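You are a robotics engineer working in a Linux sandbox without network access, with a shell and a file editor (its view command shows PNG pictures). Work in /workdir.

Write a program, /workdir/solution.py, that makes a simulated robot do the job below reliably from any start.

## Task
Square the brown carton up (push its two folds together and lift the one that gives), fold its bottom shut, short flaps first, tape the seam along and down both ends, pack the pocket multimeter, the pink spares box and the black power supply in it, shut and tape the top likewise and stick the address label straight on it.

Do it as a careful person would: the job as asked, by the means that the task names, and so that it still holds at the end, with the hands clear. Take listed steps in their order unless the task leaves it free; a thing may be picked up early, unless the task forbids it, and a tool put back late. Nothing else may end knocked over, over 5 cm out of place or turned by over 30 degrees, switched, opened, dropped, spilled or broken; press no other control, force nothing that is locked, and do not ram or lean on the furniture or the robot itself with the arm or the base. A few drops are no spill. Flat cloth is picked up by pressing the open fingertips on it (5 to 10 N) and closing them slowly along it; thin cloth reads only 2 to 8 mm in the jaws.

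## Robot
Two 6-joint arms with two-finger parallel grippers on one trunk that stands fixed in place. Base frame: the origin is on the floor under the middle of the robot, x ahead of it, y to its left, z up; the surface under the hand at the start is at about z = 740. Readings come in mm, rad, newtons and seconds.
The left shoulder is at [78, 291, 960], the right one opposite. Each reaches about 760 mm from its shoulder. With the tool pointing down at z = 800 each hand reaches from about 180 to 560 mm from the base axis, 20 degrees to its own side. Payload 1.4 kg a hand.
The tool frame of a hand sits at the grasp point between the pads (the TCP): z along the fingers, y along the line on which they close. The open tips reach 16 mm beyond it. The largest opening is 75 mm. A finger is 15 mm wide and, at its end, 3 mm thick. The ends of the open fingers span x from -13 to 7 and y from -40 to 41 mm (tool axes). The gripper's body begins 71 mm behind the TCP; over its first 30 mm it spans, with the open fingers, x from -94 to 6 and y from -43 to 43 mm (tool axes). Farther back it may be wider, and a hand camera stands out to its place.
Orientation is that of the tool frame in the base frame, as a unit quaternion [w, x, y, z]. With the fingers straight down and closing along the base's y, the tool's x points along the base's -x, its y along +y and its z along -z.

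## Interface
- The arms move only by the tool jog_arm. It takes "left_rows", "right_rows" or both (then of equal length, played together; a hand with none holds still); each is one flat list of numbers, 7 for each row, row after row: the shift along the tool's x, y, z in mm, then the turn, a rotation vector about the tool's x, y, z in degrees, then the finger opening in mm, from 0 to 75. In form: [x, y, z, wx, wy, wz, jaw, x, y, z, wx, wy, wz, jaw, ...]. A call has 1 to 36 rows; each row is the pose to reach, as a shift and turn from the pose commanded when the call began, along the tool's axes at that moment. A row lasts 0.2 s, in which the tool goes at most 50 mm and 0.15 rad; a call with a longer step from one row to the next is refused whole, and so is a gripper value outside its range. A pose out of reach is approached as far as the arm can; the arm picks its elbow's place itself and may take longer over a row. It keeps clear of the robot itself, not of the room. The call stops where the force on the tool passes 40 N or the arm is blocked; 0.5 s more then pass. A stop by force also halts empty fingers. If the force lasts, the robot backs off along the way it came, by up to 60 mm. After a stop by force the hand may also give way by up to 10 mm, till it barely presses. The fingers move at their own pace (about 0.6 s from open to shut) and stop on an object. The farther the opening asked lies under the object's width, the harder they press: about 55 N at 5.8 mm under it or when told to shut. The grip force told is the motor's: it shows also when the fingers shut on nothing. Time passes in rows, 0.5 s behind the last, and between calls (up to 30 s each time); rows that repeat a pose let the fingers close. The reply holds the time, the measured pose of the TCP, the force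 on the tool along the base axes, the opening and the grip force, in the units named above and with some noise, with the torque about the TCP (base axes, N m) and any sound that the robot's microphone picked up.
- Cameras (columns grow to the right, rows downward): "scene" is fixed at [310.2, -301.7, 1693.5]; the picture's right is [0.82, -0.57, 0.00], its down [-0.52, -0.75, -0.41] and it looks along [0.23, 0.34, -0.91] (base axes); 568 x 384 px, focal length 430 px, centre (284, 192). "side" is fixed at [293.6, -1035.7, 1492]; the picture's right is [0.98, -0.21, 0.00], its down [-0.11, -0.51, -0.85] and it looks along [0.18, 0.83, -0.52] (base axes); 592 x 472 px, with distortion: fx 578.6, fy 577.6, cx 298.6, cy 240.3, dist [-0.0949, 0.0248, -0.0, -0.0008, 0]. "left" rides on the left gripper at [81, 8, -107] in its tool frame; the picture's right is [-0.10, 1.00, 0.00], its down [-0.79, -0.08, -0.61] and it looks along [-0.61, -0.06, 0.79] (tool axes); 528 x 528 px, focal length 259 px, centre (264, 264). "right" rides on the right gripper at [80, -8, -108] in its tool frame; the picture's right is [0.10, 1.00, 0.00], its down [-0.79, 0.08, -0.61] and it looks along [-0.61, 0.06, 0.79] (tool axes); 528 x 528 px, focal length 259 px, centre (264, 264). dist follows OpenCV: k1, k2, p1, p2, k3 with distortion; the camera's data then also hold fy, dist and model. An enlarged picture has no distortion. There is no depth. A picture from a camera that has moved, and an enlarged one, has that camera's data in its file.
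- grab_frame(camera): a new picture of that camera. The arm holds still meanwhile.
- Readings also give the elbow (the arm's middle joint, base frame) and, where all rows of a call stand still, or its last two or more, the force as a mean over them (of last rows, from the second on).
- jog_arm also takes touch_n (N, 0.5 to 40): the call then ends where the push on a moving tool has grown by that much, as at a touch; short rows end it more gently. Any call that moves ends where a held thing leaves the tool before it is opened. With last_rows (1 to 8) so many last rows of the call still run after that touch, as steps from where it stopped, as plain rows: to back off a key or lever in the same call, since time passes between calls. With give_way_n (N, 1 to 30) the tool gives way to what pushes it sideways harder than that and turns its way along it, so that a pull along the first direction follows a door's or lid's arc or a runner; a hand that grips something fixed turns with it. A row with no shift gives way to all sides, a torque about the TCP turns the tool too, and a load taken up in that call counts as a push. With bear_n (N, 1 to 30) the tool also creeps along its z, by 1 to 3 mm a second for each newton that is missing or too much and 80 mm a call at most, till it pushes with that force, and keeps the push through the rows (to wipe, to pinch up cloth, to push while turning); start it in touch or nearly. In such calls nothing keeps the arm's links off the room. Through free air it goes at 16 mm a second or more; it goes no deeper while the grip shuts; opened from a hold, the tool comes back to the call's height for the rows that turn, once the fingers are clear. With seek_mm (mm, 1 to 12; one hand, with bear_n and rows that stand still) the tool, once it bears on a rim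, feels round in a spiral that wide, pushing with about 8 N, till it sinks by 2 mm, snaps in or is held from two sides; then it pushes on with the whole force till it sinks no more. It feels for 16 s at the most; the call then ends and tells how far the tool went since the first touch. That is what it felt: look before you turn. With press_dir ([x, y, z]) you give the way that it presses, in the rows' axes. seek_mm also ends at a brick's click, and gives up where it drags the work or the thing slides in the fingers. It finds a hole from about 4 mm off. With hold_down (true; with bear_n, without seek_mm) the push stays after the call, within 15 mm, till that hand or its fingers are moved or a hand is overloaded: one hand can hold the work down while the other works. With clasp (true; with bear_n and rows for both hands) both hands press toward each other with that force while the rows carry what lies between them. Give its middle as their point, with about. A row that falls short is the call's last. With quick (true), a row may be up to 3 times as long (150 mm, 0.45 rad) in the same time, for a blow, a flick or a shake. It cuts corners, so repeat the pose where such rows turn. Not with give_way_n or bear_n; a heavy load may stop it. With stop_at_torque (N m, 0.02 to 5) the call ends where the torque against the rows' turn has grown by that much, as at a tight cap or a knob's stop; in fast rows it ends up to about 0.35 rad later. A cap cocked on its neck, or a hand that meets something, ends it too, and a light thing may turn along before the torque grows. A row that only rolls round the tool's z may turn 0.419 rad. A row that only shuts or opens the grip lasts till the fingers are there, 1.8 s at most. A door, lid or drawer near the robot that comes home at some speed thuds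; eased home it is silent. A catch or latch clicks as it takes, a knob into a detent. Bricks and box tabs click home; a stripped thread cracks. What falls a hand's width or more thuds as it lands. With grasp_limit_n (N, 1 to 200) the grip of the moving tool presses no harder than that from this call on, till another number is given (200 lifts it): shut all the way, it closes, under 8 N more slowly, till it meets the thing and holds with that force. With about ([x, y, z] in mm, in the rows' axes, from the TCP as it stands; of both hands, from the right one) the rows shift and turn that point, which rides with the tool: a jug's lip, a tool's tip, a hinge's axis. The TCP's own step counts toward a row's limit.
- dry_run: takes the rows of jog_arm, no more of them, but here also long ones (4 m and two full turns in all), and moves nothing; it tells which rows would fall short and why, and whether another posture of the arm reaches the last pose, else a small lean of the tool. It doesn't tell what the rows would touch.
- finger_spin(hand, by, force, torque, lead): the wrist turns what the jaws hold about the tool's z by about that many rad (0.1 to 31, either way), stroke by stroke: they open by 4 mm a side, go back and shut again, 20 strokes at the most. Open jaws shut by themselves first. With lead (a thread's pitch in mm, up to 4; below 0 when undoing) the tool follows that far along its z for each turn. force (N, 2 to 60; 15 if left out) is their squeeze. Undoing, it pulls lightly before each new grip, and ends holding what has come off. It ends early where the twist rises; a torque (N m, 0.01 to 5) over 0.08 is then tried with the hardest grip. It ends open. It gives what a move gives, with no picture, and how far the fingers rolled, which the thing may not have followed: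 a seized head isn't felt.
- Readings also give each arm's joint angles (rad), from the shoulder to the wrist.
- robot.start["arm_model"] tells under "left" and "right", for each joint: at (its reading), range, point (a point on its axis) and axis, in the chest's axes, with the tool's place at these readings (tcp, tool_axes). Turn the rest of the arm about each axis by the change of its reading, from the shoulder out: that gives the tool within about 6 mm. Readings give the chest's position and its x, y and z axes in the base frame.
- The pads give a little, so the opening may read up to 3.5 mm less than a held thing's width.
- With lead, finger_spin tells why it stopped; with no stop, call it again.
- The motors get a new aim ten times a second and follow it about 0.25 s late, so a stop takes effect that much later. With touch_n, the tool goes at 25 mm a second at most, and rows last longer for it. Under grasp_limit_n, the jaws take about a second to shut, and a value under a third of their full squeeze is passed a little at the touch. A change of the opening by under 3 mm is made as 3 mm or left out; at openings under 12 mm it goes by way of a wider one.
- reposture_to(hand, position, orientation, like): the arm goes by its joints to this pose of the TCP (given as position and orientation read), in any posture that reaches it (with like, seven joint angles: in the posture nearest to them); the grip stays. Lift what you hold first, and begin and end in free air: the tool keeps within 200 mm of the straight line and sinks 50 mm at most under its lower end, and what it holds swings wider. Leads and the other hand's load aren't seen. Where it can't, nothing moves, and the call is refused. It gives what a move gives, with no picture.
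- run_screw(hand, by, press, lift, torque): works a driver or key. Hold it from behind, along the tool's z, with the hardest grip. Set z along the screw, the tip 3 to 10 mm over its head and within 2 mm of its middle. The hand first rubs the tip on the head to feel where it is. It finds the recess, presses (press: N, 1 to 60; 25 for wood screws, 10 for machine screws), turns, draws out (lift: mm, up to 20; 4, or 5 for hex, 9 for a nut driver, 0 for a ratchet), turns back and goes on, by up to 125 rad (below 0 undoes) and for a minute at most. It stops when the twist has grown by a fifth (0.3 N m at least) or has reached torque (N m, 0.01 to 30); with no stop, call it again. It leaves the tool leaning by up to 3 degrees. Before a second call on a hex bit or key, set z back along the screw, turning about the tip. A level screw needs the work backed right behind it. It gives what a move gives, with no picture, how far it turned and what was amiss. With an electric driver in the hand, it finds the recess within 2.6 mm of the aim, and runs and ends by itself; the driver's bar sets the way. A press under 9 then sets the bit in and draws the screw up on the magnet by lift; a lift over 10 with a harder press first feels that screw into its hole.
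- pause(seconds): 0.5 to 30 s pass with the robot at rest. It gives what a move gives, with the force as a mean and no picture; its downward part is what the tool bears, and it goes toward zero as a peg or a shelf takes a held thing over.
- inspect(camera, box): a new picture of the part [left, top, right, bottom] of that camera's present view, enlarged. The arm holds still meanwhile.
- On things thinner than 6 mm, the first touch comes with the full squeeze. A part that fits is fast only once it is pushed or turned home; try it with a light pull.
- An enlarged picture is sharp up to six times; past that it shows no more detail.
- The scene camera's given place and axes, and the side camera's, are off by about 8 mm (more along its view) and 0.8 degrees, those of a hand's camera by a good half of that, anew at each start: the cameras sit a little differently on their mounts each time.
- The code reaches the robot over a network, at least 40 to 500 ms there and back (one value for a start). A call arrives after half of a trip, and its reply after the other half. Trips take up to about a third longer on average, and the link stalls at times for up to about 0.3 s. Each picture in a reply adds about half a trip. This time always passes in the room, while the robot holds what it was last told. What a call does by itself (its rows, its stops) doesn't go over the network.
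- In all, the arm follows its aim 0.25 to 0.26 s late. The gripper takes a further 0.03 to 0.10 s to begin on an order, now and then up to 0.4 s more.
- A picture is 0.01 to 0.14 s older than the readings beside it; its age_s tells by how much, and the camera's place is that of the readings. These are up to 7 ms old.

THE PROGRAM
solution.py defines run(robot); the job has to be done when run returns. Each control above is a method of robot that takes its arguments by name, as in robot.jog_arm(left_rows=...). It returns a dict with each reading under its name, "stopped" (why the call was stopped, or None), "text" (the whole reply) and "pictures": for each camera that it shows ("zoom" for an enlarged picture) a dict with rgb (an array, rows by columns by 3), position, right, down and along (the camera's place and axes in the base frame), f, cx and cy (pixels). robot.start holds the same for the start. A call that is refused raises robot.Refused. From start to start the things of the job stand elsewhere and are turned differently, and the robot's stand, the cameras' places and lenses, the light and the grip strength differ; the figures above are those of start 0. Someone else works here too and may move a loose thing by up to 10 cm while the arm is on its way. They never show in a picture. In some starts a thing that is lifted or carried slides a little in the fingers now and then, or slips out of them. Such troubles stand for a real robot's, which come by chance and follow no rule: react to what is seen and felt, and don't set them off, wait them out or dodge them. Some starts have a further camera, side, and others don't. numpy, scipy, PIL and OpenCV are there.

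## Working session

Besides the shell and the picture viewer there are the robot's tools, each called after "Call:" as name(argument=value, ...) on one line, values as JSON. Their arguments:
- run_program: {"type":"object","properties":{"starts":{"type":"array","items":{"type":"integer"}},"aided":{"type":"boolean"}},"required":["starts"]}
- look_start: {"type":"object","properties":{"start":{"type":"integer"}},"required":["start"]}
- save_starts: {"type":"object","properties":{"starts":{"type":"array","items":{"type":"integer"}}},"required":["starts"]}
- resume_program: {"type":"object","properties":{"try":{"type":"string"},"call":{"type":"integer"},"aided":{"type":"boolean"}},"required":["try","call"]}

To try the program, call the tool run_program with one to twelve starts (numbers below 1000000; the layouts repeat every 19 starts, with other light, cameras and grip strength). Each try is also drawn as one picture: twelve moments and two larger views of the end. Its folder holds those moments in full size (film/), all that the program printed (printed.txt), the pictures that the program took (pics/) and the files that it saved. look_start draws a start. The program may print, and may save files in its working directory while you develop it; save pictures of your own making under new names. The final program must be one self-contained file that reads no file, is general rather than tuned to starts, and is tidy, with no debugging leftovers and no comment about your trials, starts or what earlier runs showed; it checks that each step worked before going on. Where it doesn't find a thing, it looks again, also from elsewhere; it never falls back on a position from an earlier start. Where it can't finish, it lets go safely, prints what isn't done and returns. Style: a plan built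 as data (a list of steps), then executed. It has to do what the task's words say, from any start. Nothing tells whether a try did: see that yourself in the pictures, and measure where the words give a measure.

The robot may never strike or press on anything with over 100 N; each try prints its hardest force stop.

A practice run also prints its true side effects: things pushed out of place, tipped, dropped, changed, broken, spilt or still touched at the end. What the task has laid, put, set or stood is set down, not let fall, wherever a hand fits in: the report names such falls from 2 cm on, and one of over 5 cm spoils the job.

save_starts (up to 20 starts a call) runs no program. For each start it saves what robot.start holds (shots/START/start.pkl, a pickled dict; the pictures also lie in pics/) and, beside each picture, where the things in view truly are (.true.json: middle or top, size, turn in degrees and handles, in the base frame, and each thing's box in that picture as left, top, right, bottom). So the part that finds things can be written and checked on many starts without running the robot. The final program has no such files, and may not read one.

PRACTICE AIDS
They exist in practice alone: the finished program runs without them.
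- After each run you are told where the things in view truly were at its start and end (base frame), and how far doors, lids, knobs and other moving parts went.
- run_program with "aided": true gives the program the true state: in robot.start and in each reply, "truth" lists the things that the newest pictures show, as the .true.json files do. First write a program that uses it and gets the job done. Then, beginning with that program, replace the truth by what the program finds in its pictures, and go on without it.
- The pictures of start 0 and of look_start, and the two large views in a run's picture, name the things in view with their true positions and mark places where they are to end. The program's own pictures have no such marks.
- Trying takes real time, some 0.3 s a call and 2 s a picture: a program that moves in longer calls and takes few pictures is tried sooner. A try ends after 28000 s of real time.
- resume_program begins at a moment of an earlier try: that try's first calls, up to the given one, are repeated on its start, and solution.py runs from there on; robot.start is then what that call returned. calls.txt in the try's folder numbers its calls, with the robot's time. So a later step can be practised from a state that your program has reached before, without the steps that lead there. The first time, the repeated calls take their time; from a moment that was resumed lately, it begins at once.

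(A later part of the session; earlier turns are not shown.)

```bash
cd /workdir; wc -l src/*.py tools/*.py
```

```text
   112 src/base.py
   130 src/cam.py
   146 src/dev.py
   160 src/edges.py
   131 src/find.py
   205 src/look.py
   111 src/plan.py
   327 src/rig.py
   816 src/steps.py
   184 src/world.py
     6 tools/build.py
    72 tools/fake.py
     8 tools/go.py
    45 tools/lab.py
     5 tools/load.py
    12 tools/mont.py
    16 tools/moves.py
  2486 total
```

```bash
cd /workdir; cat src/base.py; cat src/look.py; cat src/plan.py
```

```text
import collections
import contextlib
import copy
import functools
import itertools
import math
import re
import numpy as np
import cv2
from scipy.optimize import least_squares
from scipy.sparse import coo_matrix
from scipy.sparse.csgraph import connected_components
from scipy.spatial.distance import cdist
from scipy.spatial.transform import Rotation

TABLE = 740.0
UP = np.array([0.0, 0.0, 1.0])
SIDES = ("left", "right")


def vec(*a):
    return np.array(a, float)


def norm(v):
    return math.sqrt(np.dot(v, v))


def unit(v):
    return np.asarray(v, float) / norm(v)


def cross(a, b):
    return vec(a[1] * b[2] - a[2] * b[1], a[2] * b[0] - a[0] * b[2], a[0] * b[1] - a[1] * b[0])


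def cos(deg):
    return math.cos(math.radians(deg))


def sin(deg):
    return math.sin(math.radians(deg))


def rot(axis, deg):
    return Rotation.from_rotvec(unit(axis) * math.radians(deg)).as_matrix()


def rotvec(R):
    return Rotation.from_matrix(R).as_rotvec()


def from_rotvec(w):
    return Rotation.from_rotvec(w).as_matrix()


def from_quat(q):
    return Rotation.from_quat([q[1], q[2], q[3], q[0]]).as_matrix()


def to_quat(R):
    x, y, z, w = Rotation.from_matrix(R).as_quat()
    return [float(w), float(x), float(y), float(z)]


def frame(z, x=None, y=None):
    """Tool axes with the fingers along z and its x (or y) as near as can be to the given one."""
    z = unit(z)
    if x is None:
        x = cross(y, z)
    x = unit(np.asarray(x, float) - z * np.dot(x, z))
    return np.column_stack([x, cross(z, x), z])


def heading(deg):
    a = math.radians(deg)
    return vec(math.cos(a), math.sin(a), 0)


def bearing(v):
    return math.degrees(math.atan2(v[1], v[0]))


def wrap(deg, period=360.0):
    return (deg + period / 2) % period - period / 2


UPPER, FORE, FORE_BEND, WRIST, HAND, CRANK = 264.0, 252.2, 0.2402, 73.7, 166.6, 43.5
LIMITS = np.array([[-2.58, 3.01], [-1.535, 2.059], [0.035, 3.054], [-1.535, 1.535], [0.035, 3.106], [-2.059, 2.059]])


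def joints_for(side, p, R, zero=0.0):
    """Joint angles (elbow up) for a tool pose, and their least distance from a limit (below 0: out of reach)."""
    s = 1.0 if side == "left" else -1.0
    w = p - R[:, 2] * HAND - R[:, 0] * CRANK - vec(60, 300 * s, 960)
    phi = math.atan2(w[1], w[0])
    r, n = vec(math.cos(phi), math.sin(phi), 0), vec(-math.sin(phi), math.cos(phi), 0)
    z = R[:, 2]
    pitch = math.atan2(z @ r, z[2]) % (2 * math.pi)
    link = r * math.sin(pitch) + UP * math.cos(pitch)
    yaw = math.asin(max(-1.0, min(1.0, z @ n)))
    a, b = w @ r - 20 - WRIST * math.sin(pitch), w[2] - WRIST * math.cos(pitch)
    d = math.hypot(a, b)
    c = (d * d - UPPER ** 2 - FORE ** 2) / (2 * UPPER * FORE)
    bend = math.acos(max(-1.0, min(1.0, c)))
    j2 = math.atan2(a, b) - math.atan2(FORE * math.sin(bend), UPPER + FORE * math.cos(bend))
    j3 = bend + FORE_BEND
    x0 = cross(n, link)
    roll = math.atan2(cross(x0, R[:, 0]) @ z, x0 @ R[:, 0])
    q = vec(-s * phi, j2, j3, pitch - j2 - j3, math.pi / 2 + s * yaw, -s * roll)
    room = min(np.min(q - zero - LIMITS[:, 0]), np.min(LIMITS[:, 1] - q + zero), (UPPER + FORE - d) / 60.0)
    return q, room
EYE = Pose((81, 0, -107), rot((0, -1, 0), 20))
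SURVEY = {"left": [(300, 200), (480, 240), (620, 150), (340, 0), (560, 20), (420, -150), (640, -130)],
          "right": [(430, -590), (600, -520), (300, -330), (640, -300), (400, -130), (640, -100), (500, 60)]}
UNKNOWN = [block(ORIGIN, (150, 1100), (-900, 900), (TABLE, TABLE + 90)),
           block(ORIGIN, (615, 1100), (-900, 900), (TABLE, TABLE + 280))]


def viewpoints(hand, target, distance, dice, slant=(0, 50), toward=(0, 360), count=10):
    """Free poses from which the hand's camera looks at a target; slant and toward are ranges for the line of sight."""
    poses = []
    for _ in range(1500):
        lean = dice.uniform(*slant)
        sight = heading(dice.uniform(*toward)) * sin(lean) - UP * cos(lean)
        eye = Pose(target - sight * distance * dice.uniform(0.8, 1.2), frame(sight, x=heading(dice.uniform(0, 360)) + UP * 0.3))
        pose = eye @ EYE.inv() @ hand.tool
        if hand.reach(pose) > 0.25 and hand.room(pose, 75) > 25:
            poses.append(pose)
            if len(poses) == count:
                break
    return poses


def survey_poses(hand, dice):
    """Poses that show all of the hand's side of the table, with the joints as differently bent as can be, in a short round."""
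    chosen = [hand.goal]
    for x, y in SURVEY[hand.side] * 2:
        bent = np.array([hand.joints(p) for p in chosen])
        novelty = lambda pose: np.min(np.linalg.norm((bent - hand.joints(pose)) * vec(1.3, 1, 1, 1, 1, 0.5), axis=1))
        chosen += sorted(viewpoints(hand, vec(x, y, TABLE), 380, dice, count=6), key=novelty)[-1:]
    route = [chosen.pop(0)]
    while chosen:
        chosen.sort(key=lambda pose: norm((hand.joints(pose) - hand.joints(route[-1])) * SWEEP))
        route.append(chosen.pop(0))
    return route[1:]


class Job:
    """The robot, and what is known about the things on the table."""

    def __init__(self, rig):
        self.rig, self.left, self.right = rig, rig.left, rig.right
        self.places, self.box, self.dice, self.attempt = {}, None, np.random.default_rng(1), 0
        self.edge = self.brink = self.work = self.kept_free = self.gun_home = None
        self.doubted, self.taped, self.packed = set(), set(), {}
        self.tidy, self.labelled = False, 0

    def know(self, name, place):
        self.places[name], self.rig.world[name] = place, [b.at(place) for b in BODIES[name]]

    def know_carton(self, box):
        self.box, self.rig.world["carton"] = box, box.boxes()
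        self.rig.world.pop(FLAT, None)
        self.doubted.discard(FLAT)

    def hold(self, hand, name, grip):
        """The hand has a thing in its fingers; grip is the TCP in the thing's axes."""
        self.rig.world.pop(name, None)
        hand.held, hand.carried = name, carried_along(grip.inv(), HOLDS[name].balls)
        hand.use(grip.inv() @ HOLDS[name].point, HOLDS[name].load)

    def still_holds(self, hand):
        return hand.width > HOLDS[hand.held].width - 10

    def see_held(self, hand):
        """Find how the thing lies in the fingers now, and go by that if it has slid."""
        if not self.still_holds(hand):
            raise Trouble(f"the {hand.held} has slipped out of the fingers")
        grip = HOLDS[hand.held].point @ hand.tool.inv()
        sighting = locate_held(self.snapshot(hand.side, bare=True), CLOSE_LOOKS[hand.held], hand.pose @ hand.tool.inv(), grip)
        note("held", sighting.edges * 100, (sighting.found.inv() @ grip).p, np.degrees(rotvec(sighting.found.R.T @ grip.R))[1])
        if sighting.sure and max(grip.gap(sighting.found)) > 4:
            self.hold(hand, hand.held, sighting.found)

    def see_label_held(self):
        """Find, with the right hand's camera, how the label hangs in the left hand's fingers."""
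        hand = self.left
        sighting, bends = locate_label([self.snapshot("right", bare=True)], hand.pose, 12)
        note("hangs", sighting.edges * 100, (hand.pose.inv() @ sighting.found).p, np.degrees(rotvec(hand.pose.R.T @ sighting.found.R))[2], bends)
        if not sighting.sure:
            raise Trouble("the label is not to be seen in the fingers")
        hand.use(hand.tool @ hand.pose.inv() @ sighting.found)

    def snapshot(self, side, bare=False):
        rig, hand = self.rig, self.rig.hands[side]
        picture = rig.robot.grab_frame(camera=side)["pictures"][side]
        balls = np.vstack([arm_balls(h.side, h.pose @ h.tool.inv(), h.width, None if bare else h.carried) for h in rig.hands.values()])
        return View(picture, side, hand.read, hand.pose @ hand.tool.inv(), hand.flaws.slip, balls, rig.world.get("carton", ()))

    def step_back(self, side, target, distance, slant=(15, 50), toward=(0, 360)):
        """Bring a hand's camera to a near-by place from which the other arm does not hide the target."""
        hand = self.rig.hands[side]

        def cost(pose):
            sight = string_of_balls(target, (pose @ hand.tool.inv() @ EYE).p, 40)
            return norm((hand.joints(pose) - hand.joints(hand.goal)) * SWEEP) - 8 * min(apart(sight, hand.other.balls()), 30)

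        poses = viewpoints(hand, target, distance, self.dice, slant, toward)
        if poses:
            self.rig.travel(side, min(poses, key=cost))

    def glances(self, target, distance, sides, afresh):
        """Views of a target: from where the hands are, then from farther and farther off."""
        if not afresh:
            yield [self.snapshot(side) for side in sides]
        for factor in (1, 1.1, 1.3):
            for side in sides:
                self.step_back(side, target, distance * factor)
            yield [self.snapshot(side) for side in sides]

    def sweep(self):
        """Views of all of the table."""
        views = []
        for side, hand in self.rig.hands.items():
            for x, y in () if hand.held else SURVEY[side]:
                self.step_back(side, vec(x, y, TABLE), 400)
                views.append(self.snapshot(side))
        yield views

    def see(self, name, *sides, afresh=False):
        """Find a thing anew, near its place or else anywhere; returns how far it is from where it was thought to be."""
        old, others, seen = self.places[name], self.rig.things(name, "table"), []
        moved = lambda sighting: norm(np.multiply(old.gap(sighting.found), (1, 2)))
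        for views in itertools.chain(self.glances(self.rig.world[name][0].pose.p, 380 if name == FLAT else 300, sides, afresh), self.sweep()):
            sighting, seen = locate(views, LOOKS[name], old, 40, 15, others), seen + views
            if not sighting.sure or moved(sighting) > 20 or sighting.edges < 0.42:
                sighting = locate(seen, LOOKS[name], old, min(100 + 50 * len(seen), 450), 90 if name in ITEMS else 180, others)
            if sighting.sure and (moved(sighting) < 20 or sighting.edges > 0.42):
                self.know(name, sighting.found)
                self.doubted.discard(name)
                return moved(sighting)
        raise Trouble(f"the {name} is not to be seen")

    def see_carton(self, *sides, afresh=False, or_else=(), trust=1.0):
        """Find the opened carton anew, as it is thought to be or else in one of the other given ways."""
        old, others = self.box, self.rig.things("carton", "table")
        for k, views in enumerate(self.glances(old.place.p + UP * 110, 370, sides, afresh)):
            sighting = max((locate_carton(views, box, 120 + 40 * k, 30 + 20 * k, others, trust) for box in (old, *or_else)), key=lambda s: s.merit)
            moved = norm(np.multiply(old.pose.gap(sighting.found.pose), (1, 2)))
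            if sighting.doubt < 1.2 and sighting.edges > (0.33 if moved > 10 else 0.25):
                self.know_carton(sighting.found)
                return moved
        raise Trouble("the carton is not to be seen")

    def in_place(self):
        """Whether the carton stands where the hands can work on it."""
        work, place = self.work[self.box.rim], self.box.place
        nearer = (work @ vec(-310, 0, 0) - place @ vec(-310, 0, 0))[0] if self.box.rim == ON_BOTTOM and len(self.taped) < 2 else 0
        return self.box.stands and max(np.divide(work.gap(place), (28, 10))) < 1 and nearer < 13

    def follow_carton(self, *sides):
        moved = self.see_carton(*sides)
        if moved > 10 and not self.in_place():
            raise Trouble("the carton has been moved")
        return moved

    def approach(self, keys_for, see):
        """Bring the hands to the first of some keys, look again from there, and follow if the thing has moved."""
        moved = math.inf
        for _ in range(5):
            if not (keys := keys_for()):
                raise Trouble("the thing is out of reach")
            sides = [side for side in SIDES if side in keys[0]]
            for side in sides:
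                hand = self.rig.hands[side]
                if side == sides[0] and apart(hand.balls(keys[0][side]), hand.other.balls()) < 12:
                    park(self, hand.other.side)
                self.rig.travel(side, keys[0][side], keys[0].get(side + "_jaw", 0))
            if moved < 10:
                return keys
            moved = see(*sides)
        raise Trouble("the thing does not stay in its place")


def survey(job):
    """Look the table over from many sides, learn from that how the arms differ from their readings, and find the things."""
    rig, views = job.rig, []
    rig.world["unknown"] = UNKNOWN
    park(job, *SIDES)
    for side in SIDES:
        for pose in survey_poses(rig.hands[side], job.dice):
            rig.travel(side, pose, 75)
            views.append(job.snapshot(side))
        park(job, side)
    flaws = calibrate(views)

    def find(name):
        for view in views:
            view.pose = view.place(flaws[view.side])
        x, y, *reach = ZONES[name]
        sighting = locate(views, LOOKS[name], level((x, y, TABLE), -90), reach, 90 if name in (*ITEMS, LEAFLET) else 180)
        if not sighting.sure:
            raise Trouble(f"the {name} is not to be seen")
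        return sighting.found

    flat = find(FLAT)
    shape = lambda x: LOOKS[FLAT].at(flat @ level(x[:3], x[3]))
    (_, _, rise, _), _ = refine(best_views(views, shape(np.zeros(4)), 16), shape, np.zeros(4), (5, 5, 5, 1))
    for side, hand in rig.hands.items():
        flaws[side].base = flaws[side].base - UP * rise
        hand.flaws = flaws[side]
        hand.goal = hand.pose
    for name in LOOKS:
        job.know(name, find(name))
    (job.edge, job.brink), job.gun_home = table_edges(views), job.places[GUN]
    del rig.world["unknown"]
def shut(job, rim):
    """How far one end of the carton is shut: 0 open, 1 short flaps in, 2 far flap bent, 3 long flaps in, 4 taped."""
    folded = job.box.folded
    if rim in job.taped:
        return 4
    if folded["far"] > 12:
        return 3 if min(folded["near"], folded["far"]) > 36 else 2
    return int(min(folded["left"], folded["right"]) > 70)


Step = collections.namedtuple("Step", "name action done")


def shutting(end, rim):
    steps = ((f"fold the {end}'s short flaps", fold_short_flaps), (f"bend the {end}'s far flap over them", tuck_far_flap),
             (f"fold the {end}'s long flaps", fold_long_flaps), (f"tape the {end}", tape))
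    return [Step(name, action, lambda job, k=k: shut(job, rim) > k) for k, (name, action) in enumerate(steps)]


def packing(name):
    return Step(f"pack the {name}", lambda job: pack(job, name), lambda job: name in job.packed)


PLAN = [Step("look the table over", survey, lambda job: job.edge is not None),
        Step("share the table out", share_out_table, lambda job: job.work),
        Step("lay the tape gun ready", lay_gun_ready, lambda job: job.box or gun_is_ready(job, job.places[GUN])),
        Step("make room", make_room, lambda job: job.tidy),
        Step("square the carton up", square_up, lambda job: job.box),
        Step("stand the carton up", stand_up, lambda job: job.box.stands),
        Step("slide the carton to the work place", slide_carton, lambda job: job.in_place() or job.labelled or job.left.held == LABEL),
        *shutting("bottom", ON_FLAPS),
        Step("lay the carton on its side", lay_down, lambda job: job.box.rim == ON_BOTTOM),
        packing(METER),
        Step("push the multimeter aside", push_meter_aside, meter_is_aside),
        packing(SPARES),
        packing(SUPPLY),
        *shutting("top", ON_BOTTOM),
        Step("put the tape gun back", return_gun, gun_is_back),
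        Step("take the label", take_label, lambda job: job.labelled or job.left.held == LABEL),
        Step("lay the label on", lay_label, lambda job: job.labelled),
        Step("press the label down", press_label, lambda job: job.labelled > 1)]


def free_hands(job):
    """Stop pushing, set down what is still in the fingers, and park the hands."""
    rig = job.rig
    rig.let_go(*SIDES)
    for side, hand in rig.hands.items():
        if hand.held and not job.still_holds(hand):
            name, place = hand.held, release(job, hand, 0)
            job.know(name, level((*place.p[:2], TABLE), bearing(job.places[name].R[:, 0])))
            job.doubted.add(name)
        if not hand.held:
            hand.use(TIP)
            rig.go({side + "_jaw": min(hand.width + 14, 75) if hand.width > hand.jaw + 1.5 else hand.jaw, "rows": 3}, rest=0)
        if job.box and job.box.rim == ON_BOTTOM and not shut(job, ON_BOTTOM) and job.box.holds(hand.goal.p):
            rig.go({side: hand.goal + UP * (TABLE + 205 - hand.goal.p[2])}, speed=70)
        elif not hand.held:
            rig.go({side: hand.goal @ Pose((0, 0, -25))}, speed=60)
    for side in sorted(SIDES, key=lambda side: -rig.hands[side].goal.p[2]):
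        if not rig.hands[side].held:
            park(job, side)
    for side, hand in rig.hands.items():
        if hand.held and hand.held != LABEL:
            put_down(job, hand, job.places[hand.held])
            park(job, side)


def take_stock(job):
    """Look afresh at all that may have changed."""
    if job.box:
        box, rim = job.box, ON_BOTTOM if job.taped else ON_FLAPS
        ways = [box.bent(near=angle, far=angle) for angle in (52, 90) if shut(job, box.rim) == 3]
        if not job.packed:
            ways += [Carton(box.place, rim), lying(box.place, rim)]
            ways += [Carton(box.place, ON_FLAPS, **dict.fromkeys(box.folded, 90))] if job.taped else []
        job.see_carton(*SIDES, afresh=True, or_else=ways, trust=0.3)
    for name in sorted(job.doubted):
        if not (name in ITEMS and job.box and job.box.rim == ON_BOTTOM and job.box.stands and look_inside(job, name)):
            job.see(name, *SIDES, afresh=True)


def carry_out(job, steps):
    """Always do the first step that is not done; after trouble, clear up and take stock first. Returns the steps left."""
    tries, upset = collections.Counter(), False
    while step := next((step for step in steps if not step.done(job)), None):
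        tries[step] += 1
        if tries[step] > 6:
            return steps[steps.index(step):]
        job.attempt = tries[step] - 1
        try:
            if upset:
                free_hands(job)
                take_stock(job)
                tries[step], upset = tries[step] - 1, False
            else:
                step.action(job)
                done(job, step)
        except (Trouble, job.rig.robot.Refused) as trouble:
            print(f"{step.name}: {trouble}")
            failed(job, step, trouble)
            upset = True
    return []


def run(robot):
    job = Job(Rig(robot))
    left = carry_out(job, PLAN)
    with contextlib.suppress(Trouble, robot.Refused):
        free_hands(job)
    print("Not done: " + "; ".join(step.name for step in left) if left else "The job is done.")
```

```bash
cd /workdir; sed -n 1,300p src/steps.py
```

```text
def pointing(p, toward, lean):
    """Fingers that lean from straight down toward a level direction, with the camera behind them."""
    return Pose(p, frame(toward * sin(lean) - UP * cos(lean), x=-toward * cos(lean) - UP * sin(lean)))


def outward(side, p):
    return unit((p - shoulder(side)) * vec(1, 1, 0))


def upright_as_can_be(hand, p, rise=100):
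    poses = [pointing(p, outward(hand.side, p), lean) for lean in range(0, 70, 5)]
    return next((g for g in poses if min(hand.reach(g), hand.reach(g + UP * rise)) > 0.35), poses[-1])


def slack(key):
    """The same key without any push."""
    return {k: v * 0 if k.endswith("_push") else v for k, v in key.items()}


def park(job, *sides):
    for side in sides:
        hand, place = job.rig.hands[side], vec(300, 380 if side == "left" else -480, 1010)
        if norm(hand.goal.p - place) > 5:
            job.rig.travel(side, upright_as_can_be(hand, place, 0))


def raised(key, height):
    return {side: key[side] + UP * height for side in SIDES if side in key}


def fence(x, y, z, radius):
    return np.vstack([string_of_balls(a, b, radius, 22) for a, b in loop(rectangle(x, y, z))])


def fold_tips(place):
    """The closed fingertips of both hands, on the table beside the two folds of the flat carton."""
    return {"left": place @ Pose((-123, 0, 0), frame((sin(35), 0, -cos(35)), x=(0, -1, 0)) @ rot((0, 1, 0), -20)),
            "right": place @ Pose((274, -5, 0), frame((-sin(20), 0, -cos(20)), x=(0, -1, 0)) @ rot((0, 1, 0), -12))}


FLAT_RIM = fence(370, 248, 8, 2) + (75, 0, 0, 0)
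FLAT_ROOM = np.vstack([FLAT_RIM] + [carried_along(tip @ TIP.inv(), hand_balls(side, 0)) for side, tip in fold_tips(ORIGIN).items()])
WORK_ROOM = np.vstack([fence(LONG, WIDE + 25, 20, 35), string_of_balls((-250, -10, 75), (220, -10, 75), 60)])


def flat_place(job, *but):
    """Where the flat carton is handy to both arms, with room for the hands at its folds and a free way there."""
    now, others = job.places[FLAT], job.rig.things(FLAT, "table", *but)
    spots = [level((x, y, TABLE), yaw) for x in range(int(max(340, job.edge + 75)), 500, 15)
             for y in range(-260, -60, 12) for yaw in range(-110, -60, 10)]

    def merit(spot):
        tips = fold_tips(spot)
        reach = min(job.left.reach(tips["left"] + spot.R @ vec(85, 0, 173)), *(job.right.reach(tips["right"] + UP * h) for h in (0, 90)))
        handy = -abs(spot.p[0] - 400) / 12 - abs(spot.p[1] + 140) / 20 - abs(bearing(spot.R[:, 0]) + 85) / 6
        return min(clearance(carried_along(spot, FLAT_ROOM), others), 20) + 100 * min(reach, 0.3) + handy + 4 * (spot is now)

    at_first = min(clearance(carried_along(now, FLAT_RIM), others), 8)
    free = lambda spot: all(clearance(carried_along(now.toward(spot, k / 5), FLAT_RIM), others) > at_first - 6 for k in range(1, 5))
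    return next(filter(free, sorted(spots + [now], key=merit, reverse=True)))


def share_out_table(job):
    """Choose where the carton is to be worked on, askew, so that both hands get at its ends, and what has to stay free for that.
    On its bottom it is lower, and has to be turned farther for the hand with the gun to keep clear of the robot's stand."""
    fixed = job.rig.things(*ITEMS, FLAT, GUN, "table")
    spots = [level((x, y, TABLE), -55) for x in range(int(max(405, job.edge + 110)), 520, 10) for y in range(-190, -100, 10)]
    first = max(spots, key=lambda s: min(clearance(carried_along(s, WORK_ROOM), fixed), 10) - norm(s.p[:2] - (415, -165)) / 6)
    x = max(first.p[0], 425)
    job.work = {ON_FLAPS: first, ON_BOTTOM: level((x, first.p[1], TABLE), min(-55, (x - 465) / 4 - 50))}
    now, flat = job.places[FLAT], flat_place(job, *ITEMS)
    job.kept_free = np.vstack([*(carried_along(place, WORK_ROOM) for place in job.work.values()),
                               carried_along(first, fence(LONG, 2 * FLAP + HIGH, 20, 20)),
                               carried_along(flat, FLAT_ROOM + (0, 0, 0, 15)), carried_along(now.toward(flat, 0.5), FLAT_RIM)])


def grip_room(hand, name, tcp):
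    """How comfortably (1: just enough) the hand gets to this grip on a thing and up from it."""
    poses = [p @ hand.tool for p in (tcp, tcp + UP * 80)]
    room = min(hand.reach(p) for p in poses) / 0.15
    return room if room < 0.5 else min([room] + [hand.room(p, HOLDS[name].opening, but=(name, "table"), alone=True) / 8 for p in poses])


def pick_up(job, hand, name, grip):
    rig, side, hold = job.rig, hand.side, HOLDS[name]

    def keys():
        tcp = job.places[name] @ grip
        if grip_room(hand, name, tcp) < 0.5:
            raise Trouble(f"the {name} has been moved")
        return [{side: tcp + UP * h, side + "_jaw": hold.opening, "speed": v} for h, v in ((80, 100), (40, 100), (0, 25))]

    park(job, hand.other.side)
    hand.use(ORIGIN)
    _, above, down = job.approach(keys, functools.partial(job.see, name))
    job.doubted.add(name)
    rig.move(above, rest=0)
    rig.move(down, touch_n=15)
    rig.grip(side, 0, grasp_limit_n=hold.force)
    note("took", name, hand.width)
    if abs(hand.width - hold.width) > 8:
        raise Trouble(f"the {name} is not in the fingers")
    job.hold(hand, name, grip)
    rig.move({side: hand.goal + UP * 70}, speed=90)
    job.see_held(hand)


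def release(job, hand, opening):
    """Open the fingers where they are; the thing stays behind."""
    place = hand.pose @ HOLDS[hand.held].point.inv()
    hand.held = hand.carried = None
    hand.use(ORIGIN)
    job.rig.go({hand.side: hand.goal}, {hand.side + "_jaw": opening, "rows": 4}, rest=0)
    return place


def put_down(job, hand, place):
    rig, name = job.rig, hand.held
    rest = place @ HOLDS[name].point
    park(job, hand.other.side)
    rig.travel(hand.side, rest + UP * 70)
    job.see_held(hand)
    rig.move({hand.side: rest + UP * 50}, {hand.side: rest + UP * 15}, {hand.side: rest, "speed": 35}, speed=100)
    release(job, hand, HOLDS[name].opening)
    rig.move({hand.side: hand.goal + UP * 80}, speed=100)
    hand.use(TIP)
    job.know(name, place)
    job.see(name, hand.side)


def shift(job, name, ways, spots, *tests):
    """Move a thing to the first of some places that passes a test, the first test if can be, by a roomy way (hand, grip) to hold it.
    Tells whether there was such a place."""
    others, holds = job.rig.things(name, "table"), HOLDS[name].balls
    spots = [s for s in spots if clearance(carried_along(s, holds), others) > 20]
    ways = [(grip_room(hand, name, job.places[name] @ grip), hand, grip) for hand, grip in ways]
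    for least, most in ((1.5, math.inf), (1.0, 1.5), (0.6, 1.0)):
        each = [[(hand, grip) for room, hand, grip in ways if least < room <= most and hand.side == side] for side in SIDES]
        fair = [way for some in each for way in some[::1 + len(some) // 14]]
        for good, spot in itertools.product(tests, spots if fair else ()):
            if any(hand.reach(spot @ grip @ hand.tool) > 0.2 for hand, grip in fair) and good(spot):
                for hand, grip in fair:
                    if grip_room(hand, name, spot @ grip) > 1.3:
                        pick_up(job, hand, name, grip)
                        put_down(job, hand, spot)
                        return True
    return False


def spots_near(job, name, ys, yaws):
    """Places on the table, the nearest to where a thing is first."""
    now = job.places[name]
    spots = [level((x, y, TABLE), yaw) for x in range(int(job.edge) + 60, 660, 25) for y in range(*ys, 25) for yaw in yaws]
    return sorted(spots, key=lambda s: norm(s.p - now.p) + abs(wrap(bearing(s.R[:, 0]) - bearing(now.R[:, 0]))) / 2)


def aside(job, name, place):
    return clearance(job.kept_free, [b.at(place) for b in BODIES[name]])


def item_grip(name, lean, along=0, tilt=0, turn=0):
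    """The TCP in an item's axes, with the fingertips just clear of the table."""
    height = 5 + 16 * cos(lean) + 8 * sin(abs(lean)) + (ITEMS[name][1] / 2 + 10) * sin(abs(tilt))
    axes = rot((1, 0, 0), tilt) @ frame((sin(lean), 0, -cos(lean)), x=(-1, 0, 0))
    return level((0, 0, 0), turn) @ Pose((along, -16 * axes[1, 2], height), axes)


def item_ways(job, name, tilts, leans, alongs=(0,)):
    return [(hand, item_grip(name, lean, along, tilt, turn)) for along in alongs for tilt in tilts for lean in leans
            for turn in (0, 180) for hand in (job.left, job.right)]


def drag_keys(job, name):
    """Keys by which closed fingertips on one end of an item draw it to where a hand can grip it; none if there is no such way."""
    (length, _, height), now, others = ITEMS[name], job.places[name], job.rig.things(name, "table")
    free = lambda hand, pose: all(hand.reach(p) > 0.12 and hand.room(p, 0, (name, "table"), True) > 8 for p in (pose, pose + UP * 70))
    room = lambda step: clearance(carried_along(now + step, HOLDS[name].balls), others)
    touches = [(hand, pointing(now @ vec(s * (length / 2 - 14), 0, height - 2), outward(hand.side, now.p), lean) @ level((0, 0, 0), roll))
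               for lean in range(0, 61, 12) for roll in (0, 45, -45, 90, -90) for s in (-1, 1) for hand in (job.left, job.right)]
    touches, ways = [touch for touch in touches if free(*touch)], item_ways(job, name, (0,), (0, 20, -20, 40, -40))
    for step in sorted((vec(x, y, 0) for x in range(-150, 151, 15) for y in range(-150, 151, 15) if x or y), key=norm):
        x, y, _ = now.p + step
        if (x > job.edge + 55 and y < job.brink - 55 and min(room(step * k / 6) for k in range(1, 7)) > min(room(0) - 2, 8)
                and any(grip_room(hand, name, (now + step) @ grip) > 1.6 for hand, grip in ways)):
            for hand, pose in touches:
                if free(hand, pose + step / 2) and free(hand, pose + step):
                    return [{hand.side: p} for p in (pose + UP * 70, pose, pose + step)]
    return []


def drag_item(job, name):
    """Draw an item out that is too hemmed in to be gripped; tells whether there was a way."""
    rig = job.rig
    if not drag_keys(job, name):
        return False
    _, on, end = job.approach(lambda: drag_keys(job, name), functools.partial(job.see, name))
    (side, start), = on.items()
    job.doubted.add(name)
    rig.move(raised(on, 15), {**raised(on, -6), "speed": 30}, speed=90)
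    sunk = rig.hands[side].pose.p[2] - start.p[2]
    rig.move({**raised(on, sunk), side + "_push": -UP * 4}, raised(end, sunk), speed=40)
    note("dragged", sunk)
    rig.let_go(side)
    rig.move({side: rig.hands[side].goal + UP * 70}, speed=90)
    job.know(name, job.places[name] + (end[side].p - start.p))
    job.see(name, side, afresh=True)
    return True


def shift_item(job, name, *tests):
    ways = item_ways(job, name, (0, 6, -6, 12, -12), (0, 15, -15, 30, -30, 45, -45, 58, -58), (0, 22, -22))
    return shift(job, name, ways, spots_near(job, name, (-440, int(job.brink) - 50), range(0, 360, 20)), *tests)


def make_room(job):
    """Move the items aside that lie in the way of the work and, if that can be done, those that the carton would be in the way of."""
    carton = Carton(job.work[ON_BOTTOM], ON_BOTTOM).boxes()

    def fine(name, ways, margin, place):
        return aside(job, name, place) > margin and any(
            grip_room(hand, name, place @ grip) > 1.4 + margin / 30 and clearance(hand.balls(place @ grip @ hand.tool, 75), carton) > 12
            for hand, grip in ways)

    def move_aside(name):
        upright, packing = item_ways(job, name, (0,), (0, 20, -20, 40, -40)), [(job.right, g) for g in packing_grips(name)]
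        return (fine(name, item_ways(job, name, (0, 12, -12), range(-45, 46, 15)), 0, job.places[name]) or
                shift_item(job, name, *(functools.partial(fine, name, *test) for test in ((packing, 15), (upright, 15), (upright, 4)))))

    order = sorted(ITEMS, key=lambda name: abs(job.places[name].p[0] - 450))
    for name in [name for name in order if not (move_aside(name) or drag_item(job, name) and move_aside(name))]:
        if aside(job, name, job.places[name]) < -10 and not move_aside(name):
            raise Trouble(f"there is no other place for the {name}")
    job.tidy = True


def handle_grip(lean=10, camera=1, tilt=0):
    """The TCP in the gun's axes; for taping, the camera is on the side of its nose."""
    return Pose(HANDLE, rot((1, 0, 0), tilt) @ frame((sin(lean), 0, -cos(lean)), x=(camera, 0, 0)))


def shift_gun(job, spots, good):
    ways = [(job.right, handle_grip(lean, -1, tilt)) for tilt in (0, 6, -6, 12, -12) for lean in (10, 20, 30, 40, 50)]
    if not shift(job, GUN, ways, spots, good):
        raise Trouble("the tape gun is out of reach")


def gun_is_ready(job, place, margin=0):
    return grip_room(job.right, GUN, place @ handle_grip()) > 1 + margin / 20 and aside(job, GUN, place) > margin


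def lay_gun_ready(job):
    """Turn the gun so that the right hand can take it the way it has to for taping."""
    if not gun_is_ready(job, job.places[GUN]):
        shift_gun(job, spots_near(job, GUN, (-640, -350), range(0, 100, 10)), lambda spot: gun_is_ready(job, spot, 15))


def gun_is_back(job):
    return max(np.divide(job.places[GUN].gap(job.gun_home), (32, 15))) < 1


def return_gun(job):
    shift_gun(job, [job.gun_home + vec(x, y, 0) for x, y in ((0, 0), (-15, 0), (0, -15), (0, 15), (-20, 15), (-20, -15))], bool)


def slide_flat_carton(job):
    rig = job.rig

    def tips(place):
        return {hand.side: upright_as_can_be(hand, place @ vec(x, 0, 10)) for hand, x in ((job.left, -55), (job.right, 190))}

    if flat_place(job) is job.places[FLAT]:
        return
    _, on = job.approach(lambda: [raised(tips(job.places[FLAT]), 110), tips(job.places[FLAT])], functools.partial(job.see, FLAT))
    start, end = job.places[FLAT], flat_place(job)
    job.doubted.add(FLAT)
    rig.move(raised(on, 15), {**raised(on, -5), "speed": 40}, speed=120)
    for part in (0, 0.5, 1, 1):
        key = tips(start.toward(end, part))
        key = {s: Pose((*key[s].p[:2], rig.hands[s].pose.p[2]), key[s].R) for s in SIDES}
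        rig.move({**key, "left_push": -UP * 4, "right_push": -UP * 4}, speed=60, rest=1)
        for hand in rig.hands.values() if part else ():
            hand.trim(UP)
    note("drag")
    rig.let_go(*SIDES)
    rig.move(raised(key, 110), speed=120)
    job.know(FLAT, end)
    job.see(FLAT, *SIDES)


def square_up(job):
    """Push the two folds together, lift the right one as it gives, and bend on so far that the carton springs back square."""
    rig, left, right = job.rig, job.left, job.right
    slide_flat_carton(job)
    _, tips = job.approach(lambda: [raised(fold_tips(job.places[FLAT]), h) for h in (90, 0)], functools.partial(job.see, FLAT))
    job.doubted.add(FLAT)
    place, height = job.places[FLAT], 9.5 + (0, 2, -2)[job.attempt % 3]
    u = place.R[:, 0]
    rig.move(raised(tips, 20), {**raised(tips, -4), "speed": 30}, speed=120)
    note("table", left.pose.p[2], right.pose.p[2])
    tips = {s: Pose((*tips[s].p[:2], rig.hands[s].pose.p[2]), tips[s].R) for s in SIDES}
```

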